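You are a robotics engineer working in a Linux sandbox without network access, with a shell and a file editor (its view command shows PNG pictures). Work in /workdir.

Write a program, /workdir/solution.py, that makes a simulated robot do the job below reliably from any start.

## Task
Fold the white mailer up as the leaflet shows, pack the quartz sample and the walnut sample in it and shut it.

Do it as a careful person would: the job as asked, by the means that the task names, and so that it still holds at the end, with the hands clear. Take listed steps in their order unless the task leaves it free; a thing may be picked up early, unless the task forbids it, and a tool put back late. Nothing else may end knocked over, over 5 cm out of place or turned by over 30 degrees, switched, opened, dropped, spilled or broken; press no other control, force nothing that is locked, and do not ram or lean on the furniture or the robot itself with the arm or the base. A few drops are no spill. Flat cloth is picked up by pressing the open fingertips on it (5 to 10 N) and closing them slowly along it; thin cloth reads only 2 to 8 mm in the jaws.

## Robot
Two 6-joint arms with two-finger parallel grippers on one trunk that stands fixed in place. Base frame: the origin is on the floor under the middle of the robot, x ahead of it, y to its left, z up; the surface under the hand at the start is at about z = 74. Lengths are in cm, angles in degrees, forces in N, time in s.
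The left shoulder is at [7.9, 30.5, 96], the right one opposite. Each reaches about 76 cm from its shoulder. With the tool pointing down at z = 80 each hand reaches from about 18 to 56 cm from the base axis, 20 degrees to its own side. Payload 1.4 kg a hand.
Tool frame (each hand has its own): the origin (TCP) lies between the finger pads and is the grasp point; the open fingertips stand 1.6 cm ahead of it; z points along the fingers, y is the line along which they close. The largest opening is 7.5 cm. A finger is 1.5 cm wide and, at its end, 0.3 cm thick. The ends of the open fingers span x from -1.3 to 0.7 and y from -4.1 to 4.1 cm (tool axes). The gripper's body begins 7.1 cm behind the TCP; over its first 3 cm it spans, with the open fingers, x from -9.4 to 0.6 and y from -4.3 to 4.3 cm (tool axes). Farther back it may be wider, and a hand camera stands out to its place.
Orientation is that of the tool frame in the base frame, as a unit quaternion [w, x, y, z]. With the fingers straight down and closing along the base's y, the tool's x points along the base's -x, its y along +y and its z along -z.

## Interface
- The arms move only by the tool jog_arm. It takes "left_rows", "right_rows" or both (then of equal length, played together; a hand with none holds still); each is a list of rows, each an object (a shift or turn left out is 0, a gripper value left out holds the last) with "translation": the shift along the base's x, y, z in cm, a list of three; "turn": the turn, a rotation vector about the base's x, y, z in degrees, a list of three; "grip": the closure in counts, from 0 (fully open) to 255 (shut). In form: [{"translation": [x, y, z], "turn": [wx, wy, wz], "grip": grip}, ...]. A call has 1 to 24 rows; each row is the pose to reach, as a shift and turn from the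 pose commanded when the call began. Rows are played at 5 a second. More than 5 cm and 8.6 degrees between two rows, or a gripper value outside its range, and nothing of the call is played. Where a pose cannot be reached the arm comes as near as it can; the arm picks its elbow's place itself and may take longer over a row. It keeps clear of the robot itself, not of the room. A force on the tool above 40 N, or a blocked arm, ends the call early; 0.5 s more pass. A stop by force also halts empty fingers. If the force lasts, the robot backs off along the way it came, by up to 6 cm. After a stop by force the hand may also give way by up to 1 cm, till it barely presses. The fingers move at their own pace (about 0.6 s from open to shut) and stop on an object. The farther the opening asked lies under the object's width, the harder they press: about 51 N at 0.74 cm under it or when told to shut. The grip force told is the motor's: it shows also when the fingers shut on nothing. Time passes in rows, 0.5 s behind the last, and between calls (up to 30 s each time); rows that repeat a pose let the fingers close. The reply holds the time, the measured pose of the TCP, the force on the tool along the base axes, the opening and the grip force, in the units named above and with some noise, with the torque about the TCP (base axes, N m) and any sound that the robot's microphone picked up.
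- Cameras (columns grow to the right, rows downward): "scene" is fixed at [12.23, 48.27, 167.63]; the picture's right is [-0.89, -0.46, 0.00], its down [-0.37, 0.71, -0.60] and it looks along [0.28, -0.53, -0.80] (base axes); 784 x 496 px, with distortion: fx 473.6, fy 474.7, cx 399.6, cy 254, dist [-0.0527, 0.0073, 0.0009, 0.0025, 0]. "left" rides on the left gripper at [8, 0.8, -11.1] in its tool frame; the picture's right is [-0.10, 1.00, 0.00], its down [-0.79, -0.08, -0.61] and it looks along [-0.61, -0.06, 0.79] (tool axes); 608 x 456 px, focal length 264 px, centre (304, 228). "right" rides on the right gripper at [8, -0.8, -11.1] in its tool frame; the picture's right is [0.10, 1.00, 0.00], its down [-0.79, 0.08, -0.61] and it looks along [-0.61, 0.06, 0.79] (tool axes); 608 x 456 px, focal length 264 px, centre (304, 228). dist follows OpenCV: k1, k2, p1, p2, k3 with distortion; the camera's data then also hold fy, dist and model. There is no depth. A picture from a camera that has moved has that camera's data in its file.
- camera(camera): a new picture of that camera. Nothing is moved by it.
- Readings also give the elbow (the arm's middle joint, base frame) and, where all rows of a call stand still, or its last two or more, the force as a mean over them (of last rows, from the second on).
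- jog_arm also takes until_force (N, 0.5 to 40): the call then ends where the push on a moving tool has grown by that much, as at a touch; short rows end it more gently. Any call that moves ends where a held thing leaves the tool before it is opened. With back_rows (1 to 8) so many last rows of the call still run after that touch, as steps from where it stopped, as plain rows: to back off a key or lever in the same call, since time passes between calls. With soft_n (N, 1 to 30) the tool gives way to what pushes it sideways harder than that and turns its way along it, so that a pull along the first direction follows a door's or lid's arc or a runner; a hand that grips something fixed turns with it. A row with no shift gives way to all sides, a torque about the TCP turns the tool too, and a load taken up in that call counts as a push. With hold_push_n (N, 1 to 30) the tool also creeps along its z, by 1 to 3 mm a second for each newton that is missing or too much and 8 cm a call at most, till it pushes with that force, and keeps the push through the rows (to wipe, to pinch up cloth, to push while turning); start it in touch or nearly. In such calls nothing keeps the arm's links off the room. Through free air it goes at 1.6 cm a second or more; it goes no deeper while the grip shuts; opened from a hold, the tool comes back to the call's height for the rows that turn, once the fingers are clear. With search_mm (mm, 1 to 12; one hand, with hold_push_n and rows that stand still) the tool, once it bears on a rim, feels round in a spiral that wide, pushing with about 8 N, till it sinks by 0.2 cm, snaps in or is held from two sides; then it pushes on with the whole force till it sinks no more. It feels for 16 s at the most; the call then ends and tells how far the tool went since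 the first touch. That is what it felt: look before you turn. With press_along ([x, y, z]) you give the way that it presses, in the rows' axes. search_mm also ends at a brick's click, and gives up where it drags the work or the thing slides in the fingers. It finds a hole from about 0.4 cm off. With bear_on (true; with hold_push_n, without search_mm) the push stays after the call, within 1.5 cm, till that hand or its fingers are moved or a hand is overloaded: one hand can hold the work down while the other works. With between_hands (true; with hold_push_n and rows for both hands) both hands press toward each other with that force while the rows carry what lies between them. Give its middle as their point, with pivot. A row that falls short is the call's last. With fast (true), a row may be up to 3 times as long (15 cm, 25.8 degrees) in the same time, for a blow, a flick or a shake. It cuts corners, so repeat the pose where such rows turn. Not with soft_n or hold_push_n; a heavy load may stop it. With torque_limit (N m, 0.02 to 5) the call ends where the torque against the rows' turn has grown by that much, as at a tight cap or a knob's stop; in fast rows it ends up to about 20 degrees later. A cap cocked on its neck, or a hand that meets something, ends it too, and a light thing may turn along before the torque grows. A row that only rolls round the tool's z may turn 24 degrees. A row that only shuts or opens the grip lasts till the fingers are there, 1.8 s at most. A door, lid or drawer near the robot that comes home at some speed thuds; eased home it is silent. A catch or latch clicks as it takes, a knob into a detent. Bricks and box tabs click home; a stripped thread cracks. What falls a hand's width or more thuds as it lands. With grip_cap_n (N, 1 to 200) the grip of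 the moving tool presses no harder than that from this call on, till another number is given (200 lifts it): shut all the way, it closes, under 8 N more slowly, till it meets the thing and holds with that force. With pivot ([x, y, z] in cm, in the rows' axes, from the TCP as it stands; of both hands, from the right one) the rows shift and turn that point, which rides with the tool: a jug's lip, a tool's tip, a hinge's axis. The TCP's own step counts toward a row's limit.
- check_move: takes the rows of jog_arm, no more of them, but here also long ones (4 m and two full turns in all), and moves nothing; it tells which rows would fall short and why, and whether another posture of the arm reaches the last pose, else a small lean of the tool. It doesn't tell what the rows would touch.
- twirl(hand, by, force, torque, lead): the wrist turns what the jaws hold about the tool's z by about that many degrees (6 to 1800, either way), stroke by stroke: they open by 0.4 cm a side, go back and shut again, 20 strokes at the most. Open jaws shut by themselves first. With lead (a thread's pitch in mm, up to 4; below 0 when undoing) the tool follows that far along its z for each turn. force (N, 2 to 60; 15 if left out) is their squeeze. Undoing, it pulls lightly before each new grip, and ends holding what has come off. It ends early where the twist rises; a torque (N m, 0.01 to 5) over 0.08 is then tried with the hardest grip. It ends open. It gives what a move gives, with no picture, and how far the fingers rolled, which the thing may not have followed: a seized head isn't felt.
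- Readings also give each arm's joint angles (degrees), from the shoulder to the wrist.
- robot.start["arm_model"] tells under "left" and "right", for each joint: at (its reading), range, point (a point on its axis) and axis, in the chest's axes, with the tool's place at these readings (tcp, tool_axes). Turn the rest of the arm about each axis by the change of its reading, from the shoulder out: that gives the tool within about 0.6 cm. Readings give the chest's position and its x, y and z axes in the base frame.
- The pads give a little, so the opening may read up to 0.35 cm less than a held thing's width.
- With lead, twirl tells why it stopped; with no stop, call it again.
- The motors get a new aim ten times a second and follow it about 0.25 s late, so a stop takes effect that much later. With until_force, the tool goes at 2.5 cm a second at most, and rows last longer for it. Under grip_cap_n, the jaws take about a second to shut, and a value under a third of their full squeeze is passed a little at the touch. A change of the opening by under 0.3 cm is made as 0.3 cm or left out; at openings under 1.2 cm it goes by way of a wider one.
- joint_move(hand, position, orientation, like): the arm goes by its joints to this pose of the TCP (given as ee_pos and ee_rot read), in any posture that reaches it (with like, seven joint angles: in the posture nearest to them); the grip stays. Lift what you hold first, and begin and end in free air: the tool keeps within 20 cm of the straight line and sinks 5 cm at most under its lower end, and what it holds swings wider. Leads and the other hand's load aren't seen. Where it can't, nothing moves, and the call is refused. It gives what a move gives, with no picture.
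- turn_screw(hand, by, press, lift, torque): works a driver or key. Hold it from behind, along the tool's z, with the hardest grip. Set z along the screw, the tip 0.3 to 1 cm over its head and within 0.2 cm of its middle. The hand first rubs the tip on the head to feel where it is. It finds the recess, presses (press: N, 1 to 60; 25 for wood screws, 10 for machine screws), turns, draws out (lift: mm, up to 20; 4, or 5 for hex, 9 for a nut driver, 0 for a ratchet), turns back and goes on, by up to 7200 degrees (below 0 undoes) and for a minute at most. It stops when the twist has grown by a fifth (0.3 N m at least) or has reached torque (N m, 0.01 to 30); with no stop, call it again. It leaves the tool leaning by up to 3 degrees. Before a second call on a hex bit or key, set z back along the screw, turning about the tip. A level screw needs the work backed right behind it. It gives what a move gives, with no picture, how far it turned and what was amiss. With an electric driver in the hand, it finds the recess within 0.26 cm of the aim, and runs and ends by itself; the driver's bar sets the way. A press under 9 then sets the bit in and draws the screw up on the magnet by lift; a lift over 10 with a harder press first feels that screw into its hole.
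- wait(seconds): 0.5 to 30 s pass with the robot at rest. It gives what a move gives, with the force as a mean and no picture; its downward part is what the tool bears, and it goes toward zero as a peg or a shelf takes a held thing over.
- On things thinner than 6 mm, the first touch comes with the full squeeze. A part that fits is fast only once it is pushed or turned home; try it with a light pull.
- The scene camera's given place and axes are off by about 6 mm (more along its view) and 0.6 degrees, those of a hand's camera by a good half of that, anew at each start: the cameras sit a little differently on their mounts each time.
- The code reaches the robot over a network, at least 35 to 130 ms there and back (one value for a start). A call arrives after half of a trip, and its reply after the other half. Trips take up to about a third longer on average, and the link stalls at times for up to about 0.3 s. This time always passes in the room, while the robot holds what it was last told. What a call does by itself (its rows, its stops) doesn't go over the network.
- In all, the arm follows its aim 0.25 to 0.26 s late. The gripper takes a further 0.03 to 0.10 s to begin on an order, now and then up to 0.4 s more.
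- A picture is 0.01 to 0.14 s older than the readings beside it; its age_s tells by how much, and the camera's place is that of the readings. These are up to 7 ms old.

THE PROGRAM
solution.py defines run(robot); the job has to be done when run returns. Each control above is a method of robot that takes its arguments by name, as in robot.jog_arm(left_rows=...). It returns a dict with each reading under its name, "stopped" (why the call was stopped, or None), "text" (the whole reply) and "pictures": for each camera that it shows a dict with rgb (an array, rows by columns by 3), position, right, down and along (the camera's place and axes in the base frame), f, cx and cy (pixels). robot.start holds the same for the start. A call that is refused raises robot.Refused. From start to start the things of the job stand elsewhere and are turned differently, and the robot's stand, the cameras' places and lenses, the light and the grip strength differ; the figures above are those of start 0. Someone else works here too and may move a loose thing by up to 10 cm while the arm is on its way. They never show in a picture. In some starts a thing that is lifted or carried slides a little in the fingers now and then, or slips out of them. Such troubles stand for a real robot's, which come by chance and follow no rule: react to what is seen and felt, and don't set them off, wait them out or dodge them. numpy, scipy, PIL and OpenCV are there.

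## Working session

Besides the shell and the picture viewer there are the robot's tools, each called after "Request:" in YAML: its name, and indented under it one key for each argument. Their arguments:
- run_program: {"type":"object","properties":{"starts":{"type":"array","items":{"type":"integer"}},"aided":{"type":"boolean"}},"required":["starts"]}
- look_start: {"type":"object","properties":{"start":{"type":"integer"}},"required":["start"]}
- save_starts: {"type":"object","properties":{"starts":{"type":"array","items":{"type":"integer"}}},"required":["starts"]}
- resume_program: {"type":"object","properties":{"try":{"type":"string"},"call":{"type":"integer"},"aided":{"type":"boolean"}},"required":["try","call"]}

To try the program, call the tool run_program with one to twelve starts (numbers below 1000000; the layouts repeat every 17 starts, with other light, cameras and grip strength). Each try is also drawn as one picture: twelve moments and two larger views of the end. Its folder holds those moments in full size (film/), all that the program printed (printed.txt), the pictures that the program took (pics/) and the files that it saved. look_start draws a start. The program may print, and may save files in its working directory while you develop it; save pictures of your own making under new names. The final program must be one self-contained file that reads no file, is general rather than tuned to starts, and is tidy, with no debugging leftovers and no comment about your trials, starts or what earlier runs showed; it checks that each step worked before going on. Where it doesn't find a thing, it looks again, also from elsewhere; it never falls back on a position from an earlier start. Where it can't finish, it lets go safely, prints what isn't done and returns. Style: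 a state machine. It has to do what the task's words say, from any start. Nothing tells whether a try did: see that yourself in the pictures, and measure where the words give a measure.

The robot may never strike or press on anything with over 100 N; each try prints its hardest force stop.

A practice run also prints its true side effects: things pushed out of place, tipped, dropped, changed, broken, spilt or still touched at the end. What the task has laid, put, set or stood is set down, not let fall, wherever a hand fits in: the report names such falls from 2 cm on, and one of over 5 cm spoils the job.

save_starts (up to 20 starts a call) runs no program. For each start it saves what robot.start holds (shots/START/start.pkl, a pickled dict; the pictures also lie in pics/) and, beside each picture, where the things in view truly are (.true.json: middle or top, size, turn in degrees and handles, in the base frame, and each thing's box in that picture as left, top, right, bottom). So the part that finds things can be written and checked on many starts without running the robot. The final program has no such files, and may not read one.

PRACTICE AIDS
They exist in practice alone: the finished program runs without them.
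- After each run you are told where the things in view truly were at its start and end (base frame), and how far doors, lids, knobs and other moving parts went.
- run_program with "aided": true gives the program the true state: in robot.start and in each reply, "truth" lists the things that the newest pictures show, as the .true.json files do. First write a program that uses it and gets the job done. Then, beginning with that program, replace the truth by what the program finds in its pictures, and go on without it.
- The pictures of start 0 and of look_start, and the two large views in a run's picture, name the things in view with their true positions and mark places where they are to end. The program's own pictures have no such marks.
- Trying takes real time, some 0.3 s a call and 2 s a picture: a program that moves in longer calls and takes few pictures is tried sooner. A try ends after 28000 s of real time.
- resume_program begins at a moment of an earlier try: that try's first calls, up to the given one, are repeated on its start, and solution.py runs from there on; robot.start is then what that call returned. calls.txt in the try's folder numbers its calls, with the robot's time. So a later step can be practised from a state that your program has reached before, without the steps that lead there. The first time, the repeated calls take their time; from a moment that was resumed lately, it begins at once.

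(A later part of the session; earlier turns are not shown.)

```bash
cd /workdir; cat src/40_see.py src/42_find.py src/45_room.py src/50_rig.py
```

```text
# ------------------------------------------------------------------ seeing the mailer

CAMERAS = ('left', 'right', 'scene')
FINGERTIP = np.array([0.65, 3.85, 0.9])
CALIBRATION_SPREAD = np.array([1.5] * 6 + [0.04, 0.04, 0.06, 0.4, 0.4, 0.4])
SCENE_SPREAD = np.array([0.0] * 6 + [0.6, 0.6, 1.0, 0.6, 0.6, 0.6])
VIEW_SLACK = np.array([0.08, 0.08, 0.08, 0.2, 0.2, 0.2])


class Calibration:
    """For each camera the errors of its arm's six joint readings, and the six of its mount."""

    def __init__(self, errors=None):
        self.errors = np.zeros((3, 12)) if errors is None else errors

    def true_joints(self, hand, read):
        return read + self.errors[CAMERAS.index(hand), :6]

    def read_joints(self, hand, true):
        return true - self.errors[CAMERAS.index(hand), :6]


class View:
    """A picture, with its camera and how the arms stood."""

    def __init__(self, camera, picture, joints, openings):
        self.camera, self.joints, self.openings = camera, joints, openings
        self.rgb = picture['rgb']
        self.blue = cv2.GaussianBlur(self.rgb[..., 2].astype(np.float32), (0, 0), 0.7)
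        self.focal = np.array([picture['f'], picture.get('fy', picture['f'])], float)
        self.middle = np.array([picture['cx'], picture['cy']], float) - 0.5
        self.distortion = picture.get('dist')
        self.frame = pose(picture['position'], axes_from(picture['along'], picture['right']))
        self.mount = self.frame
        if camera in HANDS:
            self.mount = inverse(link_frames(camera, joints[camera])[6]) @ self.frame
        self.slack = np.zeros(6)
        self.twists = np.zeros((18, 6))
        self.clear = None

    def place(self, calibration):
        """Set the camera's pose, and how it would move with each of its errors."""
        carrier = np.eye(4)
        if self.camera in HANDS:
            frames = link_frames(self.camera, calibration.true_joints(self.camera, self.joints[self.camera]))
            carrier, self.twists[:6] = frames[6], joint_twists(frames)
        mount_error = calibration.errors[CAMERAS.index(self.camera), 6:]
        pivot = pose(FINGERTIP * (1, 0, 1)) if self.camera in HANDS else self.mount
        self.frame = carrier @ pivot @ shifted(mount_error) @ inverse(pivot) @ self.mount @ shifted(self.slack)
        self.twists[6:] = free_twists(carrier @ pivot) + free_twists(self.frame)
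        return self

    def mask_arms(self, calibration):
        """Mark the pixels that the arms leave clear."""
        covered = np.zeros(self.blue.shape, np.uint8)
        shell = np.array([unit(p) for p in itertools.product((-1, 0, 1), repeat=3) if any(p)]) * 1.05
        for hand in HANDS:
            middles = arm_balls(hand, calibration.true_joints(hand, self.joints[hand]), self.openings[hand])
            pixels, depth = self.project(middles[:, None] + BALL_RADIUS[:, None, None] * shell)
            for outline in pixels[(depth > 1.5).all(1)]:
                cv2.fillConvexPoly(covered, cv2.convexHull(outline.round().astype(np.int32)), 1)
        covered = cv2.morphologyEx(covered, cv2.MORPH_CLOSE, np.ones((15, 15), np.uint8))
        self.clear = 1 - cv2.dilate(covered, np.ones((7, 7), np.uint8)).astype(np.float32)
        return self

    def project(self, points):
        local = (points - self.frame[:3, 3]) @ self.frame[:3, :3]
        depth = local[..., 2]
        flat = np.clip(local[..., :2] / np.maximum(depth, 1e-3)[..., None], -8, 8)
        if self.distortion is not None:
            k1, k2, p1, p2, k3 = self.distortion
            x, y = np.moveaxis(np.clip(flat, -1.5, 1.5), -1, 0)
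            r2 = x * x + y * y
            k = 1 + r2 * (k1 + r2 * (k2 + r2 * k3))
            flat = np.stack([x * k + 2 * p1 * x * y + p2 * (r2 + 2 * x * x),
                             y * k + p1 * (r2 + 2 * y * y) + 2 * p2 * x * y], -1)
        return flat * self.focal + self.middle, depth

    @staticmethod
    def sample(image, pixels):
        pixels = pixels.astype(np.float32)
        return cv2.remap(image, pixels[..., 0], pixels[..., 1], cv2.INTER_LINEAR)


def mount_shift(views):
    """How far a hand's camera sits off its given place, by where its pictures show the open fingertips."""
    view, image = views[0], np.max([view.blue for view in views], 0)
    rays, tips = [], []
    for side in SIDES:
        tip = FINGERTIP * (1, side, 1)
        local = carry(inverse(view.mount), tip)
        corner = (local[:2] / local[2] * view.focal + view.middle).round().astype(int) - (25, 26)
        window = image[corner[1]:corner[1] + 62, corner[0]:corner[0] + 50]
        dark, light = np.percentile(window, 5), np.median(window[:8])
        finger = np.clip((light - window) / (light - dark + 1e-6) * 2 - 0.5, 0, 1)
        rows, columns = np.indices(window.shape)
        last_row = np.interp(60, np.cumsum(finger.sum(1)), rows[:, 0] + 0.5)
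        end = finger * np.clip(last_row - rows + 0.5, 0, 1)
        pixel = corner + np.array([(end * columns).sum(), (end * rows).sum()]) / (end.sum() + 1e-6)
        ray = view.mount[:3, :3] @ unit([*(pixel - view.middle) / view.focal, 1])
        rays.append(np.eye(3) - np.outer(ray, ray))
        tips.append(rays[-1] @ (tip - view.mount[:3, 3]))
    shift = np.linalg.solve(sum(rays), sum(tips))
    return shift if np.linalg.norm(shift) < 1.5 else np.zeros(3)


def meetings(eye, points, frames, margin):
    """How far beyond each point the line of sight meets each panel; infinite where it passes by."""
    beyond = []
    for name in NAMES:
        back, panel = inverse(frames[name]), PANELS[name]
        start, ends = carry(back, eye), carry(back, points)
        share = start[2] / (start[2] - ends[:, 2] + 1e-9)
        inside = ((start + share[:, None] * (ends - start)) @ panel.normals.T - panel.bounds).max(1) < margin
        beyond.append(np.where(inside & (share > 0), share - 1, np.inf))
    return np.array(beyond).T * np.linalg.norm(points - eye, axis=1)[:, None]


def dot(a, b):
    return (a * b).sum(-1)


class Edges:
    """Where a view should show a step from white card to the bench or to the card's dark cut face."""

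    def __init__(self, view, mailer):
        self.view = view
        frames = mailer.frames()
        stack = np.array([frames[name] for name in NAMES])
        index, side = np.tile(np.arange(len(EDGE_PANEL)), 2), np.repeat([1, -1], len(EDGE_PANEL))
        panel, parent = EDGE_PANEL[index], EDGE_PARENT[index]
        points, along, out = (np.einsum('nij,nj->ni', stack[panel, :3, :3], way[index])
                              for way in (EDGE_POINT, EDGE_ALONG, EDGE_OUT))
        points, face, eye = points + stack[panel, :3, 3], stack[panel, :3, 2], view.frame[:3, 3]
        sight = (points - eye) / np.linalg.norm(points - eye, axis=1)[:, None]
        across = np.cross(sight, along) * side[:, None]
        across /= np.linalg.norm(across, axis=1)[:, None] + 1e-9
        cut_shows = (parent < 0) & (dot(out, sight) < -0.3)
        corner = face * (np.sign(dot(face, across)) * np.where(cut_shows, -1, 1))[:, None]
        points = points + CARD / 2 * np.where(parent[:, None] < 0, corner, across)
        pixels, depth = view.project(points)
        on_bench = points + sight * ((BENCH - points[:, 2]) / np.minimum(sight[:, 2], -1e-3))[:, None]
        open_view = (on_bench[:, 0] < 85) & (np.abs(on_bench[:, 1]) < 62)
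        white, beside = (np.isfinite(meetings(eye, points + gap * across, frames, 0)).any(1) for gap in (-0.35, 0.2))
        own = (panel[:, None] == np.arange(len(NAMES))) | (parent[:, None] == np.arange(len(NAMES)))
        shown = white & (cut_shows | (open_view & ~beside & (dot(across, out) > 0)))
        shown &= (depth > 3) & (view.sample(view.clear, pixels[None])[0] > 0.99)
        shown &= ~((meetings(eye, points, frames, 0.2) < -0.4) & ~own).any(1)
        self.panel, self.points, self.pixels = panel[shown], points[shown], pixels[shown]
        tangent = view.project(self.points + 0.01 * along[shown])[0] - self.pixels
        step = (view.project(self.points + 0.01 * across[shown])[0] - self.pixels) / 0.01
        normal = tangent[:, ::-1] * (1, -1) / (np.linalg.norm(tangent, axis=1)[:, None] + 1e-9)
        scale = (normal * step).sum(1)
        self.normal = normal * np.sign(scale)[:, None]
        gradient = across[shown] * np.abs(scale)[:, None]
        self.response = np.hstack([gradient, np.cross(self.points, gradient)])

    def search(self, reach):
        """For each edge point how many pixels off the picture has it, and how sure that is, from 0 to 1."""
        if not len(self.points):
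            return np.zeros(0), np.zeros(0)
        steps = np.arange(-reach - 1.5, reach + 1.6, 0.5)
        pixels = self.pixels[:, None] + self.normal[:, None] * steps[:, None]
        profile = self.view.sample(self.view.blue, pixels)
        clear = self.view.sample(self.view.clear, pixels) > 0.99
        inner, outer = profile[:, :-4], profile[:, 4:]
        drop = (inner - outer) * (clear[:, :-4] & clear[:, 4:])
        contrast = drop / (inner + 10) * np.clip((inner - 60) / 40, 0, 1)
        offsets = steps[2:-2]
        peak = (drop[:, 1:-1] >= drop[:, :-2]) & (drop[:, 1:-1] >= drop[:, 2:])
        sure = np.clip((contrast[:, 1:-1] - 0.04) / 0.15, 0, 1) * peak
        best = (sure * (1 - 0.5 * (offsets[1:-1] / reach) ** 2)).argmax(1)
        rows = np.arange(len(best))
        a, b, c = (drop[rows, best + k] for k in range(3))
        fine = np.clip(0.5 * (a - c) / (a - 2 * b + c - 1e-6), -1, 1)
        return offsets[best + 1] + 0.5 * fine, sure[rows, best]


def fit(views, mailer, calibration, box_spread, hinge_spread=None, reaches=(8, 5, 3, 3), calibrate=False):
    """Move the mailer's model, and if asked the calibration, till its edges lie on those of the pictures."""
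    spread = np.concatenate([box_spread, [(hinge_spread or {}).get(name, 0) for name in HINGES],
                             *(calibrate * s for s in (CALIBRATION_SPREAD, CALIBRATION_SPREAD, SCENE_SPREAD)),
                             np.tile(VIEW_SLACK, len(views))])
    first_camera, first_view = 6 + len(HINGES), 6 + len(HINGES) + 36
    change = np.zeros(len(spread))
    prior, errors = mailer, calibration.errors
    for reach in (*reaches, None):
        angles = {name: prior.angles[name] + d for name, d in zip(HINGES, change[6:])}
        mailer = Mailer(prior.frame @ shifted(change[:6]), angles)
        calibration = Calibration(errors + change[first_camera:first_view].reshape(3, 12))
        for view, slack in zip(views, change[first_view:].reshape(-1, 6)):
            view.slack = slack
            view.place(calibration)
        if reach is None:
            return mailer, calibration
        frames = mailer.frames()
        hinges = np.array([twist(frames[n][:3, :3] @ PANELS[n].axis, carry(frames[n], PANELS[n].crease))
                           for n in HINGES])
        rows, offsets, weights = [], [], []
        for k, view in enumerate(views):
            edges = Edges(view, mailer)
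            offset, sure = edges.search(reach)
            row = np.zeros((len(offset), len(spread)))
            row[:, :6] = edges.response @ np.array(free_twists(mailer.frame)).T
            row[:, 6:first_camera] = (edges.response @ hinges.T) * CARRIES[edges.panel]
            camera = first_camera + 12 * CAMERAS.index(view.camera)
            row[:, camera:camera + 12] = -edges.response @ view.twists[:12].T
            row[:, first_view + 6 * k:first_view + 6 * k + 6] = -edges.response @ view.twists[12:].T
            rows.append(row * spread)
            offsets.append(offset)
            weights.append(sure)
        rows, offsets, weights = np.vstack(rows), np.concatenate(offsets), np.concatenate(weights)
        so_far = change / np.where(spread > 0, spread, 1)
        step = np.zeros(len(spread))
        for scale in reach * np.array([1, 0.5, 0.25, 0.17]):
            weight = weights / (scale ** 2 + (offsets - rows @ step) ** 2) / 4
            step = np.linalg.solve((rows.T * weight) @ rows + np.eye(len(step)), rows.T @ (weight * offsets) - so_far)
        change = change + step * spread


def agreement(views, mailer, panels=NAMES, reach=2):
    """How many edge points of these panels the pictures bear out, and how many they should show."""
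    wanted = [NAMES.index(name) for name in panels]
    found = expected = 0
    for view in views:
        edges = Edges(view, mailer)
        sure = edges.search(reach)[1][np.isin(edges.panel, wanted)]
        found, expected = found + sure.sum(), expected + len(sure)
    return found, expected


# ------------------------------------------------------------------ searching the bench

CELL = 0.5
GRID = np.stack([*np.meshgrid(np.arange(5, 90, CELL), np.arange(-72, 72, CELL), indexing='ij')], -1)


def from_above(view, image, height=BENCH):
    """An image of a view as a map of the bench, and where that map is valid."""
    points = np.dstack([GRID, np.full(GRID.shape[:2], height)])
    pixels, depth = view.project(points)
    steep = view.frame[2, 3] - height > 0.3 * np.linalg.norm(points - view.frame[:3, 3], axis=2)
    return view.sample(image, pixels), (view.sample(view.clear, pixels) > 0.99) & (depth > 3) & steep


def find_blank(views):
    """The flat blank whose outline lies best on the steps from white to dark."""
    slopes, counts = np.zeros((2, *GRID.shape[:2]), np.float32), np.zeros(GRID.shape[:2], np.float32)
    for view in views:
        blue, valid = from_above(view, view.blue)
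        slope = np.array(np.gradient(cv2.GaussianBlur(np.log(blue + 10), (0, 0), 1.0)))
        valid = cv2.erode(valid.astype(np.uint8), np.ones((5, 5), np.uint8))
        slopes += valid * slope / np.maximum(np.hypot(*slope), 0.04)
        counts += valid
    slopes = [cv2.GaussianBlur(slope / np.maximum(counts, 1), (0, 0), 1.0) for slope in slopes]
    cut, half, best = EDGE_PARENT < 0, int(31 / CELL), (-np.inf,)
    for yaw in range(0, 360, 3):
        axes = rotation(Z * yaw)[:2]
        cells = tuple((EDGE_POINT[cut] @ axes.T / CELL + half).round().astype(int).T)
        score = 0
        for slope, outward in zip(slopes, axes @ EDGE_OUT[cut].T):
            kernel = np.zeros((2 * half + 1, 2 * half + 1), np.float32)
            np.add.at(kernel, cells, -outward)
            score = score + cv2.filter2D(slope, -1, kernel, borderType=cv2.BORDER_CONSTANT)
        best = max(best, (score.max(), *GRID[np.unravel_index(score.argmax(), score.shape)], yaw))
    return Mailer.lying(*best[1:])


# ------------------------------------------------------------------ keeping clear

ROBOT_DECK = (np.array([-20, -45, 81.0]), np.array([15.7, 45, 86.0]))


def slab_distance(points, frame, outline, thickness):
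    """About how far points are from a convex slab that lies round the x-y plane of its frame."""
    local = carry(inverse(frame), points)
    normals, bounds = half_planes(outline)
    beside = (local @ normals.T - bounds).max(-1)
    return np.hypot(np.maximum(beside, 0), np.maximum(np.abs(local[..., 2]) - thickness / 2, 0))


class Room:
    """What one arm has to keep clear of: bench, robot, mailer and other slabs."""

    def __init__(self, hand, opening, other_arm, mailer, slabs):
        self.hand, self.opening, self.other_arm = hand, opening, other_arm
        self.slabs = list(slabs)
        if mailer:
            self.slabs += [(frame, PANELS[name].outline, CARD) for name, frame in mailer.frames().items()]

    def clearance(self, postures, fingers=True):
        """For each set of joint angles the least gap round the arm, with or without its fingers."""
        balls = np.array([arm_balls(self.hand, joints, self.opening) for joints in postures])
        deck = np.linalg.norm(np.maximum(np.maximum(ROBOT_DECK[0] - balls, balls - ROBOT_DECK[1]), 0), axis=-1)
        squares = (balls ** 2).sum(-1)[..., None] + (self.other_arm ** 2).sum(-1) - 2 * balls @ self.other_arm.T
        arm = (np.sqrt(np.maximum(squares, 0)) - BALL_RADIUS).min(-1)
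        gaps = [balls[..., 2] - BENCH, deck - 1, arm - 2] + [slab_distance(balls, *slab) for slab in self.slabs]
        return (np.min(gaps, 0) - BALL_RADIUS)[:, fingers | (BALL_SIDE == 0)].min(1)

    def passes(self, a, b, ends, gap):
        """Whether the straight way between two postures is clear; less will do close to the whole way's ends."""
        postures = np.linspace(a, b, int(joint_span(a, b) / 2) + 2)
        needed = np.min([np.minimum(gap, own - 0.3 + np.abs(postures - end).max(1) / 12) for end, own in ends], 0)
        return bool((self.clearance(postures) >= needed).all())

    def way(self, start, goal, gap=2.0):
        """Postures that lead from start to goal clear of everything, or None."""
        ends = list(zip((start, goal), self.clearance([start, goal])))
        if self.passes(start, goal, ends, gap):
            return [start, goal]
        random = np.random.default_rng(0)
        trees = ([[start]], [[goal]])
        for attempt in range(400):
            tree, other = trees[attempt % 2], trees[1 - attempt % 2]
            branch = tree[random.integers(len(tree))]
            tool = link_frames(self.hand, branch[-1])[6]
            tool[:3, 3] += (Z * random.uniform(0, 1) - tool[:3, 2] * random.uniform(0, 1)) * random.uniform(3, 14)
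            stray = random.normal(size=6) * (5, 5, 3, 12, 12, 20) * min(1.0, attempt / 40)
            posture = solve_joints(self.hand, shifted_in_place(tool, stray))
            if joint_margin(posture) < 4 or not self.passes(branch[-1], posture, ends, gap):
                continue
            tree.append(branch + [posture])
            for rest in sorted(other, key=lambda b: joint_span(posture, b[-1]))[:3]:
                if self.passes(posture, rest[-1], ends, gap):
                    way = tree[-1] + rest[::-1]
                    return self.shortened(way[::-1] if attempt % 2 else way, ends, gap)
        return None

    def shortened(self, way, ends, gap):
        for k in range(len(way) - 2, 0, -1):
            if self.passes(way[k - 1], way[k + 1], ends, gap):
                del way[k]
        return way


def joint_span(a, b):
    return float((np.abs(a - b) * (1.5, 1.5, 1.3, 1, 0.8, 0.5)).max())


def shifted_in_place(tool, six):
    return pose(tool[:3, 3] + six[:3], rotation(six[3:]) @ tool[:3, :3])


# ------------------------------------------------------------------ moving

SHUT, OPEN = 0.0, 7.5


class Setback(Exception):
    """A step did not go as it should."""


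def quaternion_axes(quaternion):
    w, *vector = unit(quaternion)
    size = np.linalg.norm(vector)
    return rotation(np.array(vector) / (size + 1e-12) * math.degrees(2 * math.atan2(size, w)))


class Rig:
    """Moves the hands to true poses, whatever their readings' errors, and takes pictures."""

    def __init__(self, robot):
        self.robot = robot
        self.reply = robot.start
        self.calibration = Calibration()
        self.command = {hand: self.reading(hand) for hand in HANDS}
        self.lag = {hand: np.zeros(6) for hand in HANDS}
        self.target = {hand: self.tool(hand) for hand in HANDS}
        self.jaws = {hand: OPEN for hand in HANDS}
        self.holding = set()
        self.heard = []

    def recalibrate(self, calibration):
        self.calibration = calibration
        self.target = {hand: self.tool(hand) for hand in HANDS}

    def reading(self, hand):
        return pose(self.reply[hand + '_ee_pos'], quaternion_axes(self.reply[hand + '_ee_rot']))

    def joints(self, hand):
        return self.calibration.true_joints(hand, solve_joints(hand, self.reading(hand)))

    def tool(self, hand):
        return link_frames(hand, self.joints(hand))[6]

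    def strain(self, hand):
        """How far the fingertips are told to go beyond where they are."""
        return carry(self.target[hand], TIP) - carry(self.tool(hand), TIP)

    def opening(self, hand):
        return self.reply[hand + '_opening']

    def force(self, hand):
        return np.array(self.reply[hand + '_contact_force'], float)

    def as_command(self, hand, tool):
        return link_frames(hand, self.calibration.read_joints(hand, solve_joints(hand, tool)) + self.lag[hand])[6]

    def move(self, paths, jaws=None, step=3.0, turn=7.5, rest=0, **options):
        """Take the hands through their lists of poses together; False if that was cut short.

        jaws gives for a hand its opening, or one for each pose."""
        jaws = jaws or {}
        paths = {hand: [self.target[hand]] for hand in jaws if hand not in paths} | paths
        count = max(map(len, paths.values()))
        paths = {hand: [self.target[hand], *path] + path[-1:] * (count - len(path)) for hand, path in paths.items()}
        widths = {hand: np.broadcast_to(jaws.get(hand, self.jaws[hand]), count) for hand in paths}
        rows = {hand: [] for hand in paths}
        for k in range(count):
            gaps = np.array([apart(path[k], path[k + 1]) for path in paths.values()])
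            parts = max(1, math.ceil((gaps / (step, turn)).max() - 1e-3))
            for hand, path in paths.items():
                before = widths[hand][max(k - 1, 0)]
                rows[hand] += [(between(path[k], path[k + 1], share), before + share * (widths[hand][k] - before))
                               for share in np.arange(1, parts + 1) / parts]
        rows = {hand: row + row[-1:] * rest for hand, row in rows.items()}
        total = len(next(iter(rows.values())))
        return all(self.jog({hand: row[k:k + 22] for hand, row in rows.items()}, options) for k in range(0, total, 22))

    def jog(self, rows, options):
        commands = {hand: [self.as_command(hand, tool) for tool, _ in row] for hand, row in rows.items()}
        lead = max((np.array(apart(self.command[h], commands[h][0])) / (4.9, 8.4)).max() for h in rows)
        arguments = {}
        for hand, row in rows.items():
            start = self.command[hand]
            extra = [between(start, commands[hand][0], k / math.ceil(lead)) for k in range(1, math.ceil(lead))]
            widths = [row[0][1]] * len(extra) + [width for _, width in row]
            arguments[hand + '_rows'] = [
                {'translation': (aim[:3, 3] - start[:3, 3]).tolist(),
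                 'turn': rotation_vector(aim[:3, :3] @ start[:3, :3].T).tolist(),
                 'grip': int(round(255 * (1 - width / OPEN)))} for aim, width in zip(extra + commands[hand], widths)]
        self.reply = self.robot.jog_arm(**arguments, **options)
        self.heard += re.findall(r'\w+', self.reply.get('heard', ''))
        cut_short = bool(self.reply['stopped']) or any('reach' in key for key in self.reply)
        brushed = re.search(r'row (\d+) \((\w+) hand\): the held thing left', self.reply['stopped'] or '')
        for hand, row in rows.items():
            self.command[hand], (self.target[hand], self.jaws[hand]) = commands[hand][-1], row[-1]
            if cut_short:
                self.command[hand], self.target[hand] = self.reading(hand), self.tool(hand)
                self.lag[hand] = np.zeros(6)
        if brushed and brushed[2] not in self.holding:
            done = max(0, int(brushed[1]) - 1 - len(extra))
            return self.jog({hand: row[done:] for hand, row in rows.items()}, options)
        return not cut_short

    def wait(self, seconds):
        self.reply = self.robot.wait(seconds=seconds)

    def look(self, camera):
        picture = self.robot.camera(camera=camera)['pictures'][camera]
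        return self.view(camera, picture)

    def view(self, camera, picture):
        view = View(camera, picture, {hand: solve_joints(hand, self.reading(hand)) for hand in HANDS},
                    {hand: self.opening(hand) for hand in HANDS})
        return view.place(self.calibration).mask_arms(self.calibration)
```

```bash
cd /workdir; cat src/60_job.py src/62_samples.py src/65_drag.py
```

```text
# ------------------------------------------------------------------ the job

SAMPLE = np.array([10.0, 5.0, 1.8])
SAMPLE_OUTLINE = np.array([(5, 2.5, 0), (-5, 2.5, 0), (-5, -2.5, 0), (5, -2.5, 0)], float)
EYE, SIGHT = np.array([8, 0, -11.1]), unit((-0.36, 0, 0.93))
OWN_SIDE = {'left': 1, 'right': -1}
ON_BENCH = np.array([1, 1, 0, 0, 0, 3.0])
HELD = np.array([1, 1, 0.3, 2, 1, 3.0])


def leaning(toward, lean, camera):
    """The tool's axes with its wrist leaning toward one heading and its camera on the side of another."""
    c, s = cos_sin(lean)
    return axes_from(-c * Z - s * heading(toward), heading(camera))


def moved(tool, shift):
    return pose(tool[:3, 3] + shift, tool[:3, :3])


def raised(tool, height):
    return moved(tool, height * Z)


def withdrawn(tool, distance):
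    return tool @ pose(-distance * Z)


class Stance:
    """Poses of a hand, given in the mailer's frame, mirrored in x if asked, with heights above its underside."""

    def __init__(self, mailer, mirror=1):
        self.origin = carry(mailer.frame, -Z * CARD / 2)
        self.axes = mailer.frame[:3, :3] * (mirror, 1, 1)

    def point(self, place):
        return self.origin + self.axes @ place

    def local(self, point):
        return self.axes.T @ (point - self.origin)

    def hand(self, tip, lean=(0, 0), camera=180):
        """The fingertips at tip, the wrist leaning toward +x and +y by lean, the camera on the side of that heading."""
        axes = axes_from(-self.axes @ [*np.tan(np.radians(lean)), 1], self.axes @ heading(camera))
        return pose(self.point(tip) - axes @ TIP, axes)


def by_finger(tool, opening, side):
    """The pose of open jaws whose finger toward side stands where the tool's shut fingers stood."""
    return tool @ pose(-np.sign(tool[:3, 1] @ side) * opening / 2 * Y)


def behind(angle, radius, gap=0.45):
    """Where, across a crease and above the bench, a fingertip pushes its flap to this angle."""
    c, s = cos_sin(angle)
    return radius * c + gap * s, CARD / 2 + radius * s - gap * c


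def other(hand):
    return HANDS[1 - HANDS.index(hand)]


class Worker:
    """What is known of the bench, and the motions and looks that all steps share."""

    def __init__(self, robot):
        self.rig = Rig(robot)
        self.mailer = None
        self.edge = None
        self.samples = {}
        self.fixtures = []
        self.holding = self.rig.holding

    def room(self, hand, mailer=None):
        rig, mate = self.rig, other(hand)
        return Room(hand, rig.opening(hand), arm_balls(mate, rig.joints(mate), rig.opening(mate)),
                    mailer or self.mailer, self.fixtures + [(f, SAMPLE_OUTLINE, SAMPLE[2]) for f in self.samples.values()])

    def merit(self, hand, path, mailer=None):
        """How roomy a list of poses is, for the joints and for all but the fingers."""
        postures = [solve_joints(hand, tool) for tool in path]
        return min(min(map(joint_margin, postures)) / 4, self.room(hand, mailer).clearance(postures, False).min())

    def go(self, hand, tool, opening=None):
        """Bring a hand to a pose by a clear way."""
        rig, room = self.rig, self.room(hand)
        opening = rig.jaws[hand] if opening is None else opening
        room.opening = max(room.opening, opening)
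        goal = solve_joints(hand, tool)
        way = room.way(rig.joints(hand), goal) if joint_margin(goal) > 0 else None
        if way is None:
            raise Setback(f'the {hand} hand finds no clear way')
        path = [link_frames(hand, joints)[6] for a, b in zip(way, way[1:])
                for joints in np.linspace(a, b, int(joint_span(a, b) / 6) + 2)[1:]]
        self.move({hand: path}, {hand: opening}, step=4, rest=1)

    def move(self, paths, jaws=None, **options):
        if not self.rig.move(paths, jaws, **options):
            raise Setback('a move was cut short')

    def grip_on(self, hand, panel='front'):
        """For a hand that pinches a panel, the function that gives its pose for each state of the mailer."""
        grip = inverse(self.mailer.frames()[panel]) @ self.rig.tool(hand)
        grip = pose(grip[:3, 3] * (1, 1, 0), axes_from(grip[:3, 2] * (1, 1, 0), grip[:3, 0] * (1, 1, 0)))
        return lambda mailer, angle: mailer.folded({panel: angle}).frames()[panel] @ grip

    def bear_down(self, hand, tool, newtons):
        """Aim a hand deeper and deeper below a pose till it presses that hard; the depth that this took."""
        self.move({hand: [tool]}, rest=2)
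        free = self.rig.force(hand)[2]
        for depth in np.arange(0.4, 1.5, 0.2):
            self.move({hand: [raised(tool, -depth)]}, rest=2)
            if self.rig.force(hand)[2] - free > newtons - 2:
                break
        return depth

    def let_go(self, hand, opening=3.0, distance=5.0):
        self.holding.discard(hand)
        self.move({}, {hand: opening}, rest=2)
        self.move({hand: [withdrawn(self.rig.target[hand], distance)]}, step=1.5)

    def park(self, hand):
        side = OWN_SIDE[hand]
        self.go(hand, pose((26, side * 44, 94), leaning(0, 0, 180 + side * 35)))

    def overlook(self, hand, point):
        """Hold a hand above its side of the bench, its camera toward a point."""
        side = OWN_SIDE[hand]
        tools = []
        for bearing, lean, far in itertools.product((90, 110, 70, 130), (15, 25, 5), (34, 30)):
            axes = leaning(side * bearing, lean, side * bearing)
            tools.append(pose(point - far * axes @ SIGHT - axes @ EYE, axes))
        self.go(hand, max(tools, key=lambda tool: min(3.0, self.merit(hand, [tool]))))

    def viewpoints(self, hand, target, count=150):
        """Roomy poses from which a hand's camera sees a point past its fingers."""
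        random, room, found = np.random.default_rng(1), self.room(hand), []
        for _ in range(count * 6):
            axes = leaning(random.uniform(0, 360), random.uniform(0, 60), random.uniform(0, 360))
            sight = axes @ SIGHT
            tool = pose(target - sight * random.uniform(23, 30) - axes @ EYE, axes)
            if sight[2] < -0.55 and joint_margin(solve_joints(hand, tool)) > 8:
                found.append(tool)
        gaps = room.clearance([solve_joints(hand, tool) for tool in found[:count]]) if found else []
        return [tool for tool, gap in zip(found, gaps) if gap > 3]

    def calibrate(self):
        """Learn the errors of joints and cameras from pictures of the flat blank."""
        rig, views, errors = self.rig, [], np.zeros((3, 12))
        for hand in HANDS:
            tools = self.viewpoints(hand, carry(self.mailer.frame, (0, 2, 0)))
            postures = np.array([solve_joints(hand, tool) for tool in tools]) * (2, 1, 1, 1, 2, 0.5)
            chosen = [0]
            while len(chosen) < 7:
                chosen.append(int(np.linalg.norm(postures[:, None] - postures[chosen], axis=2).min(1).argmax()))
            for index in sorted(chosen[1:], key=lambda k: postures[k, 5]):
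                self.go(hand, tools[index], OPEN)
                views.append(rig.look(hand))
            errors[CAMERAS.index(hand), 6:9] = mount_shift(views[-6:])
            self.park(hand)
        views.append(rig.look('scene'))
        for view in views:
            view.place(Calibration(errors)).mask_arms(Calibration(errors))
        mailer, calibration = fit(views, self.mailer, Calibration(errors), ON_BENCH, None, (30, 20, 12, 8, 5, 3, 2), True)
        found, expected = agreement(views, mailer)
        if found < 0.8 * expected:
            raise Setback('the pictures of the blank do not agree')
        self.mailer = mailer
        rig.recalibrate(calibration)

    def survey(self, guesses, spread=(), box=ON_BENCH):
        """Observe the mailer with the empty hands held above it."""
        self.mailer = guesses[len(guesses) // 2]
        for hand in HANDS:
            if hand not in self.holding:
                self.overlook(hand, self.mailer.centre + 3 * Z)
        self.observe(guesses, spread, box)

    def observe(self, guesses, spread=(), box=ON_BENCH, cameras=CAMERAS):
        """Fit each guess to new pictures, with the creases named in spread free, and keep the best."""
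        views = [self.rig.look(camera) for camera in cameras]
        spread = {**{name: 1.0 for name in HINGES if abs(guesses[0].angles[name]) > 5}, **dict.fromkeys(spread, 8.0)}
        fits = []
        for guess in guesses:
            mailer, _ = fit(views, guess, self.rig.calibration, box, spread, (16, 10, 6, 4, 3, 2))
            found, expected = agreement(views, mailer)
            fits.append((found - 0.3 * expected, found / (expected + 1), mailer, [view.slack for view in views]))
        _, share, self.mailer, slacks = max(fits, key=lambda f: f[0])
        for view, view.slack in zip(views, slacks):
            view.place(self.rig.calibration)
        self.views = views
        self.trace('seen')
        if share < 0.45:
            raise Setback('the mailer does not look as it should')


class Packer(Worker):
    """Moves the samples: first out of the way, later into the box."""

    def sample_grasps(self, frame):
        """Poses of jaws round a sample, the upright ones first."""
        grasps = []
        for lean, way, flip in itertools.product((0, 15, -15, 30, -30, 45, -45), (0,), (1, -1)):
            c, s = cos_sin(lean)
            axes = axes_from(frame[:3, :3] @ (s, 0, -c), flip * frame[:3, 0])
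            grasps.append(pose(carry(frame, (0, 0, -0.5)) - axes @ TIP, axes))
        return grasps

    def move_aside(self, name, hand):
        frame = self.samples.pop(name)
        spots = [pose((max(self.edge + 9, 30), OWN_SIDE[hand] * 50, frame[2, 3]), rotation(Z * yaw))
                 for yaw in range(-180, 180, 30)]
        plans = [(grasp, spot @ inverse(frame) @ grasp, spot) for grasp in self.sample_grasps(frame) for spot in spots
                 if abs(wrap(yaw_of(spot) - yaw_of(frame))) < 100]
        take, leave, spot = max(plans, key=lambda p: min(3, self.merit(hand, [raised(p[0], 4), p[0], p[1]]))
                                - apart(p[0], p[1])[1] / 100 - abs(p[2][1, 0]))
        self.go(hand, raised(take, 4), OPEN)
        self.move({hand: [take]}, step=1.5)
        self.move({}, {hand: SHUT}, rest=3)
        self.trace('taken', [hand])
        self.move({hand: [raised(take, 1), raised(leave, 1), raised(leave, 0.3), leave]}, step=2, rest=1)
        self.trace('left', [hand])
        self.move({}, {hand: OPEN}, rest=2)
        self.move({hand: [raised(leave, 6)]})
        self.samples[name] = spot
BLANK_MIDDLE = np.array([0, 5.0, 0])
PRESS_SPOTS = np.array([(x, y, 0.0) for x, y in both_halves(
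    [(4, -9.3), (12, -8.6), (13.2, -3), (13.2, 3), (19.5, -2), (19.5, 2), (12, 8.6), (11.2, 17.8), (4, 19), (3.5, 25.5)])])
CREEP = 1.15


class Dragger(Worker):
    """Slides the flat blank about under two fingertips."""

    def see_blank(self):
        views = [self.rig.look(camera) for camera in CAMERAS]
        self.mailer, _ = fit(views, find_blank(views), self.rig.calibration, ON_BENCH, None, (16, 10, 6, 4, 3, 2))
        self.views = views
        self.trace('seen')

    def drag(self, goal):
        """Slide the blank to the open middle of the bench, turn it there, and slide it on to the goal."""
        clearing = np.array([max(38, self.edge + 13), 7, goal.centre[2]])
        for _ in range(10):
            middle, turn = carry(self.mailer.frame, BLANK_MIDDLE), wrap(goal.yaw - self.mailer.yaw)
            shift = carry(goal.frame, BLANK_MIDDLE) - middle
            if abs(goal.centre[0] - self.mailer.centre[0]) < 1 and abs(shift[1]) < 2 and abs(turn) < 5:
                return
            if abs(turn) > 25:
                shift = clearing - middle
                turn = turn if np.linalg.norm(shift) < 8 else 0
            self.stroke(middle, CREEP * shift * min(1.0, 16 / np.linalg.norm(shift)), np.clip(CREEP * turn, -60, 60))
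            self.see_blank()
        raise Setback('the blank will not slide into place')

    def stroke_paths(self, hand, middle, shift, turn):
        """The way of one hand's fingertips, on a flap well out to its side."""
        ideal = middle + 16 * OWN_SIDE[hand] * heading(90 - turn / 2)
        plans = []
        for spot in sorted(carry(self.mailer.frame, PRESS_SPOTS), key=lambda p: np.linalg.norm(p - ideal))[:5]:
            tips = [carry(turned(Z, middle, share * turn), spot) + share * shift for share in np.linspace(0, 1, 6)]
            for lean in (12, 25, 40):
                path = []
                for tip in tips:
                    toward = math.degrees(math.atan2(*(SHOULDER[hand] - tip)[1::-1]))
                    axes = leaning(toward - 25 * OWN_SIDE[hand], lean, toward)
                    path.append(pose((*tip[:2], BENCH - 0.2) - axes @ TIP, axes))
                inside = min(tip[0] for tip in tips) - self.edge - 1
                plans.append((min(2.0, inside, self.merit(hand, path)), path))
        return max(plans, key=lambda plan: plan[0])[1]

    def stroke(self, middle, shift, turn):
        rig, paths = self.rig, {}
        for hand in HANDS:
            paths[hand] = self.stroke_paths(hand, middle, shift, turn)
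            self.go(hand, raised(paths[hand][0], 3), SHUT)
        self.move({hand: [raised(path[0], 1.2), path[0], path[0]] for hand, path in paths.items()}, step=1)
        self.move({hand: path[1:] for hand, path in paths.items()}, step=1.5)
        self.move({hand: [moved(path[-1], rig.strain(hand) * (1, 1, 0))] for hand, path in paths.items()}, step=0.6)
        ends = {hand: moved(rig.target[hand], -rig.strain(hand) * (1, 1, 0)) for hand in HANDS}
        self.move({hand: [raised(end, 0.3), raised(end, 1), raised(end, 3)] for hand, end in ends.items()}, step=1.2)
        for hand in HANDS:
            self.overlook(hand, middle + shift)
```

```bash
cd /workdir; cat src/70_walls.py src/75_sides.py
```

```text
PINCH_X, PINCH_R = 1.5, 3.0
PUSH_X, PUSH_R, FORK = 2.2, 4.8, 5.0
TILT = 16
LOW = 26


class WallFolder(Worker):
    """Raises the back and front walls while a side flap points at the robot."""

    def crosswise(self):
        """The stance with x away from the robot, the hand on the lid's side and the one on the front's."""
        return Stance(self.mailer.level(), -1), 'right', 'left'

    def pinch_front(self):
        """Tip the blank over the bench's edge and take the front wall by its faces."""
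        at, presser, pincher = self.crosswise()
        flat = self.mailer
        pivot = at.local((self.edge, flat.centre[1], BENCH))[0]
        spot = max(pivot - 3.5, -15.5)

        def tipped(tilt):
            return Mailer(turned(-Y, np.array([self.edge, 0, BENCH]), tilt) @ flat.frame, {'outer+': -7})

        def jaws(mailer, radius):
            return Stance(mailer, -1).hand((PINCH_X, -FLOOR_Y - radius, -0.6 + (radius - PINCH_R) * 0.15), (0, -72))
        self.go(pincher, jaws(tipped(TILT), 10), 4.0)
        depth = (pivot - spot) * math.tan(math.radians(TILT))
        presses = [[at.hand((spot, y, z), (lean, tilt), camera) for z in (1.8, -depth)]
                   for lean in (15, 25, 35, 45) for y in (0, 3) for tilt in (0, 12) for camera in (90, -90)]
        above, down = max(presses, key=lambda path: min(2.5, self.merit(presser, path)))
        self.go(presser, above, SHUT)
        for _ in range(4):
            self.move({presser: [down]}, step=0.7, rest=2)
            self.observe([tipped(tilt) for tilt in range(4, 31, 4)], box=HELD)
            tilt = math.degrees(math.acos(self.mailer.frame[2, 2]))
            if 12 < tilt < 25:
                break
            down = raised(down, (tilt - TILT) * 0.05)
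        else:
            raise Setback('the blank does not tip')
        self.move({pincher: [jaws(self.mailer, 9), jaws(self.mailer, PINCH_R)]}, step=1)
        self.move({}, {pincher: SHUT}, rest=3)
        self.trace('pinched')
        self.move({presser: [above, withdrawn(above, 6)]}, step=1.5)
        c, s = cos_sin(LOW)
        self.move({pincher: [at.hand((PINCH_X, -FLOOR_Y - PINCH_R * c, 0.4 + PINCH_R * s), (0, LOW - 90))]}, step=1, turn=4)
        self.mailer = flat.folded({'front': LOW})
        if self.rig.opening(pincher) < 0.1:
            raise Setback('the jaws have missed the front wall')
        self.overlook(presser, flat.centre)
        self.observe([self.mailer], ['front'], HELD)

    def swing_floor(self):
        """Start the back wall's crease: pin that wall to the bench and swing the floor up."""
        _, pinner, pincher = self.crosswise()
        place = Mailer.lying(max(41.5, self.edge + 11), 11 * OWN_SIDE[pincher], 90 + 90 * OWN_SIDE[pincher])
        self.move({pincher: [self.grip_on(pincher)(place, LOW)]}, step=1.5, turn=4, rest=1)
        self.observe([place.folded({'front': LOW})], ['front'], HELD)
        grip, place, at = self.grip_on(pincher), self.mailer.level(), self.crosswise()[0]

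        def swung(angle):
            return grip(place.moved(turned(X, PANELS['back'].crease, -angle)), max(3, LOW - angle))

        def pin(height):
            return at.hand((PINCH_X, FLOOR_Y + 1.8, height), (0, 45))
        top = next((a for a in (92, 88, 84) if joint_margin(solve_joints(pincher, swung(a))) > 6), 80)
        self.go(pinner, pin(2.5), SHUT)
        self.move({pinner: [pin(-1.0)]}, step=0.8, rest=1)
        self.trace('pinned')
        self.move({pincher: [swung(angle) for angle in np.linspace(0, top, 22)]})
        self.rig.wait(5)
        self.trace(f'swung {top}')
        self.move({pincher: [swung(angle) for angle in np.linspace(top, 50, 8)]})
        self.move({pinner: [pin(0.5), pin(1.5), withdrawn(pin(2), 22)]})
        self.move({pincher: [swung(angle) for angle in np.linspace(50, 0, 10)]})
        self.observe([place.folded({'back': a}) for a in (40, 48, 56)], ['front', 'back'], HELD)

    def push_pose(self, wall, angle, depth, opening=SHUT):
        """A fingertip behind a wall that stands at this angle; toward the end it bears down by depth."""
        way = PANELS[wall].outward[1]
        y, z = behind(angle, PUSH_R, np.interp(angle, (50, 145), (0.2 if opening else 0.35, -0.35)))
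        tip = (PUSH_X, way * (FLOOR_Y + y), z - depth * np.interp(angle, (130, 145), (0, 1)))
        lean = np.interp(angle, (45, 100, 120, 145), (40, 40, 50, 35) if opening else (76, 70, 58, 38))
        at = self.crosswise()[0]
        return by_finger(at.hand(tip, (0, way * lean)), opening, at.axes[:, 1] * way)

    def crease_wall(self, wall, push):
        """Push a wall over, a little farther each time, till it springs back to just short of upright."""
        depth = 0.8
        for _ in range(5):
            push(depth)
            self.survey([self.mailer.folded({wall: angle}) for angle in (72, 80, 88)], ['front', 'back'])
            if self.mailer.angles[wall] > 85:
                return
            depth += (87.5 - self.mailer.angles[wall]) * 0.15
        raise Setback(f'the {wall} wall will not stay up')

    def push_back(self, depth):
        _, pusher, pincher = self.crosswise()
        grip, place = self.grip_on(pincher), self.mailer.level().moved(pose(-0.3 * Z))
        angles = np.linspace(self.mailer.angles['back'] - 4, 145, 20)
        self.go(pusher, withdrawn(self.push_pose('back', angles[0], 0), 2), SHUT)
        self.move({pusher: [self.push_pose('back', angle, depth) for angle in angles],
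                   pincher: [grip(place, np.interp(angle, (45, 60, 90, 125), (30, 60, 60, LOW))) for angle in angles]})
        self.rig.wait(7)
        self.trace('held')
        self.move({pusher: [self.push_pose('back', angle, depth) for angle in np.linspace(145, 70, 12)]})

    def start_front(self):
        """Turn the front wall up in the jaws, and let go of it."""
        _, _, pincher = self.crosswise()
        grip, place = self.grip_on(pincher), self.mailer.moved(pose(-0.2 * Z))
        self.move({pincher: [grip(place, angle) for angle in np.linspace(LOW, 107, 18)]})
        self.rig.wait(6)
        self.move({pincher: [grip(place, angle) for angle in np.linspace(107, 62, 8)]})
        self.let_go(pincher)
        self.survey([self.mailer.folded({'front': angle}) for angle in (54, 62)], ['front', 'back'])

    def push_front(self, depth):
        """Bring the front wall upright in the jaws, open them and push on, against a finger behind the box."""
        at, backer, pusher = self.crosswise()

        def pinch(angle):
            y, z = behind(angle, PUSH_R, 0)
            return at.hand((PUSH_X, -FLOOR_Y - y, z), (0, angle - 90))

        def foot(angle):
            return at.hand((PUSH_X, FLOOR_Y + np.interp(angle, (100, 135), (0.1, -0.5)), 1.0), (0, 58))

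        def sweep(angles):
            self.move({pusher: [self.push_pose('front', angle, depth, FORK) for angle in angles],
                       backer: [foot(angle) for angle in angles]})
        rest = self.mailer.angles['front']
        self.go(backer, withdrawn(foot(0), 2), SHUT)
        self.go(pusher, withdrawn(pinch(rest), 4), 3.0)
        self.move({pusher: [pinch(rest)], backer: [withdrawn(foot(0), 0.4)]}, step=1)
        self.move({}, {pusher: SHUT}, rest=3)
        self.move({pusher: [raised(pinch(angle), -0.2) for angle in np.linspace(rest, 100, 8)], backer: [foot(0)]})
        self.trace('upright')
        fork = self.push_pose('front', 100, 0, FORK)
        self.move({pusher: [by_finger(pinch(100), width, -at.axes[:, 1]) for width in np.linspace(0.5, FORK, 6)]},
                  {pusher: np.linspace(0.5, FORK, 6)})
        self.move({pusher: [fork]}, turn=4)
        self.trace('forked')
        sweep(np.linspace(100, 145, 12))
        self.rig.wait(7)
        self.trace('held')
        sweep(np.linspace(145, 70, 12))
        self.move({hand: [withdrawn(self.rig.target[hand], 5)] for hand in HANDS})
WORKER = {1: 'right', -1: 'left'}
HOLD_X, HOLD_R, EAR_R = -2.8, 3.4, 4.3
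ROLL_X, ROLL_LEAN = 20.5, 28


class SideFolder(Worker):
    """Makes the side walls while the front wall faces the robot: one hand holds that wall, the other folds."""

    def wall_grasp(self, side, x, lean, camera):
        """A pose of jaws round the front wall, from above."""
        angle = self.mailer.angles['front']
        y, z = behind(angle, HOLD_R, 0)
        return Stance(self.mailer, side).hand((x, -FLOOR_Y - y, z), (lean, angle - 90), camera)

    def pinch_wall(self, hand, tool):
        self.go(hand, raised(tool, 4.5), 3.5)
        self.move({hand: [tool]}, step=1.2)
        self.move({}, {hand: SHUT}, rest=3)
        if self.rig.opening(hand) < 0.1:
            raise Setback('the jaws have missed the front wall')
        self.holding.add(hand)
        return self.grip_on(hand)

    def slide_box(self, goal):
        """Slide the box by its front wall to the goal, with a new hold where the wrist runs out of play."""
        for _ in range(4):
            start = self.mailer
            distance, angle = apart(start.frame, goal.frame)
            if distance < 2 and angle < 6:
                return
            boxes = [Mailer(between(start.frame, goal.frame, share), start.angles) for share in np.linspace(0, 1, 19)]
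            plans = []
            for hand, x, lean, camera in itertools.product(HANDS, (-2.8, 2.8), (0, -20, 20), (0, 180)):
                tools = [box.frame @ inverse(start.frame) @ self.wall_grasp(1, x, lean, camera) for box in boxes]
                merits = [self.merit(hand, [tool], box) for tool, box in zip(tools, boxes)]
                count = next((k for k, merit in enumerate(merits) if merit < 1), len(merits))
                plans.append((count + min(merits[:count] + [3]) / 4, count, hand, tools[0]))
            _, count, hand, tool = max(plans, key=lambda plan: plan[0])
            if count < 3:
                break
            grip = self.pinch_wall(hand, tool)
            self.move({hand: [grip(box, start.angles['front']) for box in boxes[:count]]}, rest=2)
            self.mailer = boxes[count - 1]
            self.let_go(hand)
            self.survey([self.mailer], ['front', 'back'])
        raise Setback('the box will not slide into place')

    def turn_box(self):
        for hand in HANDS:
            self.park(hand)
        self.slide_box(Mailer.lying(max(37.0, self.edge + 7.5), 4, -90))

    def hold(self, side):
        """Hold the box down by its front wall, leaning away from one side; the hand's pose for a lift of that side."""
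        hand, place = WORKER[-side], self.mailer
        grip = self.pinch_wall(hand, self.wall_grasp(side, HOLD_X, -35, 180))
        self.held_at, self.held_place = carry(grip(place, 88), TIP), place

        def holder(tilt):
            tilted = place.moved(turned(-side * Y, -side * FLOOR_X * X, tilt))
            return raised(grip(tilted, 88), -depth * max(0.0, 1 - tilt / 3))
        depth = self.bear_down(hand, grip(place, 88), 15)
        self.holder = holder

    def held_box(self, hand):
        """The box where the hand that holds it has taken it."""
        shift = carry(self.rig.tool(hand), TIP) - self.held_at
        return Mailer(moved(self.held_place.frame, shift * (1, 1, 0)), self.mailer.angles)

    def unhold(self, side):
        hand = WORKER[-side]
        self.move({hand: [moved(self.rig.target[hand], -self.rig.strain(hand))]}, step=0.5)
        self.let_go(hand)

    def fold_ear(self, side, wall):
        """Push an ear round from the side, the back one from under the lid's wing."""
        at, hand, way = Stance(self.mailer, side), WORKER[side], PANELS[wall].outward[1]
        lean, height, swing, end = {'back': (58, 2.6, (-8, -42), 146), 'front': (45, 3.3, (-10, 8), 138)}[wall]
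        crease_y = FLOOR_Y + behind(self.mailer.angles[wall], height, 0)[0]

        def push(angle):
            (c, s), gap = cos_sin(angle), np.interp(angle, (0, 150), (0.7, -0.3))
            back = at.axes @ heading(np.interp(angle, (20, 150), swing))
            back = back * cos_sin(lean)[1] + Z * cos_sin(lean)[0]
            axes = axes_from(-back, -Z if wall == 'front' else np.cross(back, Z) * side)
            tip = (EAR_X + EAR_R * c + gap * s, way * (crease_y - EAR_R * s + gap * c), height)
            return pose(at.point(tip) - axes @ TIP, axes)
        name = f'{wall} ear{SIDES[side]}'
        start = self.mailer.angles[name] - 30
        self.go(hand, push(start), SHUT)
        self.move({hand: [push(angle) for angle in np.linspace(start, end, 34)]})
        self.rig.wait(6)
        self.trace('held')
        self.move({hand: [push(angle) for angle in np.linspace(end, 70, 10)] + [withdrawn(push(70), 3)]})
        self.mailer = self.mailer.folded({name: 85})

    def stand_back_wall(self, side):
        """Nudge the back wall upright from behind, so that its ears lie low enough for the rims."""
        at, hand = Stance(self.mailer, side), WORKER[side]

        def push(angle):
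            y, z = behind(angle, 5.0, 0.15)
            return at.hand((8.0, FLOOR_Y + y, z), (45, 12), -90) @ pose(-0.6 * X)
        self.go(hand, push(60), SHUT)
        self.move({hand: [push(angle) for angle in np.linspace(60, 91, 10)]}, rest=3)
        self.trace('nudged')
        self.move({hand: [push(angle) for angle in np.linspace(91, 65, 8)]})
        self.mailer = self.mailer.folded({'back': 87})

    def roll_side(self, side):
        """Get under the side flap, raise it and roll its inner wall over the ears."""
        at, hand, mate = Stance(self.mailer, side), WORKER[side], WORKER[-side]

        def contact(outer, bend, gap=0.2):
            frames = Mailer(pose(Z * CARD / 2), {'outer+': outer, 'rim+': bend / 2, 'inner+': bend / 2}).frames()
            return carry(frames['inner+'], (np.interp(bend, (110, 150), (ROLL_X, 21.9)), 0, -gap))

        def jaws(upper, lean, opening):
            """The pose with the upper fingertip at a point."""
            (c, s), (forward, back) = cos_sin(lean), cos_sin(ROLL_LEAN)
            axes = axes_from(at.axes @ (-s * forward, back, -c * forward), at.axes @ (-s * back, -forward, -c * back))
            return pose(at.point(upper + opening / 2 * np.array([c, 0, -s])) - axes @ TIP, axes)

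        def straddle(bend):
            """Jaws with one fingertip on the inner wall and one on the outer."""
            upper = contact(90, bend, 0.4)
            x, _, z = np.array([FLOOR_X + CARD / 2, 0, np.interp(bend, (56, 90, 155), (4.9, 4.4, 1.3))]) - upper
            lean = max(0.0, math.degrees(math.atan2(-z, x)))
            push = np.interp(bend, (56, 120, 160), (0.3, 0.7, 0.3))
            return moved(jaws(upper, lean, math.hypot(x, z)), -push * at.axes[:, 0]), math.hypot(x, z)

        def play(steps, **options):
            self.move({hand: [tool for tool, _ in steps]}, {hand: [width for _, width in steps]}, **options)
        under = np.array([ROLL_X + 0.3, 0, 1.3])
        self.go(hand, jaws(under + 5 * X, 60, 0), SHUT)
        self.move({mate: [self.holder(tilt) for tilt in range(0, 12)]}, rest=1)
        self.move({hand: [jaws(under, 60, 0)]}, step=1)
        self.move({mate: [self.holder(tilt) for tilt in range(11, -1, -1)],
                   hand: [jaws(under + (contact(20, 12) - under) * share, 60, 0) for share in np.linspace(0, 1, 12)]})
        self.trace('lowered')
        at = Stance(self.held_box(mate), side)
        outers = np.linspace(20, 84, 22)
        play([(jaws(contact(outer, outer * 0.62), np.interp(outer, (60, 84), (60, 48)), width), width)
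              for outer, width in zip(outers, np.interp(outers, (35, 55), (0, 5.6)))] + [straddle(56)], rest=1)
        self.rig.wait(3)
        self.trace('upright')
        play([straddle(bend) for bend in np.linspace(56, 120, 20)])
        self.trace('bend 120')
        play([straddle(bend) for bend in np.linspace(120, 160, 20)])
        self.trace('bend 160')
        self.mailer = self.held_box(mate).folded({name + SIDES[side]: 90 for name in ('outer', 'rim', 'inner')})

    def lock_side(self, side):
        """Pinch the double wall till its tabs stand over their slots, drag them in, and seat the rim."""
        rig, at, hand = self.rig, Stance(self.mailer, side), WORKER[side]

        def jaws(x, z):
            return at.hand((x, 0, z), (0, -ROLL_LEAN), -90)
        self.move({hand: [jaws(x, 1.25) for x in (8.9, 9.2, 9.5)]}, {hand: [2.0, 1.0, SHUT]}, rest=3)
        self.trace('pinched')
        middle = at.local(carry(rig.tool(hand), TIP))[0]
        rig.heard.clear()
        for _ in range(3):
            self.move({hand: [jaws(middle, 1.3), jaws(middle, 2.0)]}, {hand: 1.6}, rest=1)
            self.move({}, {hand: SHUT}, rest=8, grip_cap_n=16)
            self.trace('light')
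            for height in (1.2, 0.8, 0.4):
                self.move({hand: [jaws(middle, height)]}, step=0.4, rest=1)
                self.trace('dragged')
                if rig.heard.count('click') > 1:
                    break
            self.move({hand: [jaws(middle, at.local(carry(rig.tool(hand), TIP))[2])]}, grip_cap_n=200)
            if 'click' in rig.heard:
                break
        else:
            raise Setback('the tabs do not click home')
        self.move({hand: [rig.target[hand], jaws(middle, WALL + 1.6)]}, {hand: 2.5}, step=1.5)
        self.move({hand: [jaws(middle - 0.15, WALL + 1.6)]}, {hand: SHUT}, rest=2)
        self.trace('above')
        self.bear_down(hand, jaws(middle - 0.15, WALL + 0.4), 20)
        rig.wait(2)
        self.trace('seated')
        self.move({hand: [jaws(middle, WALL + 4)]})
```

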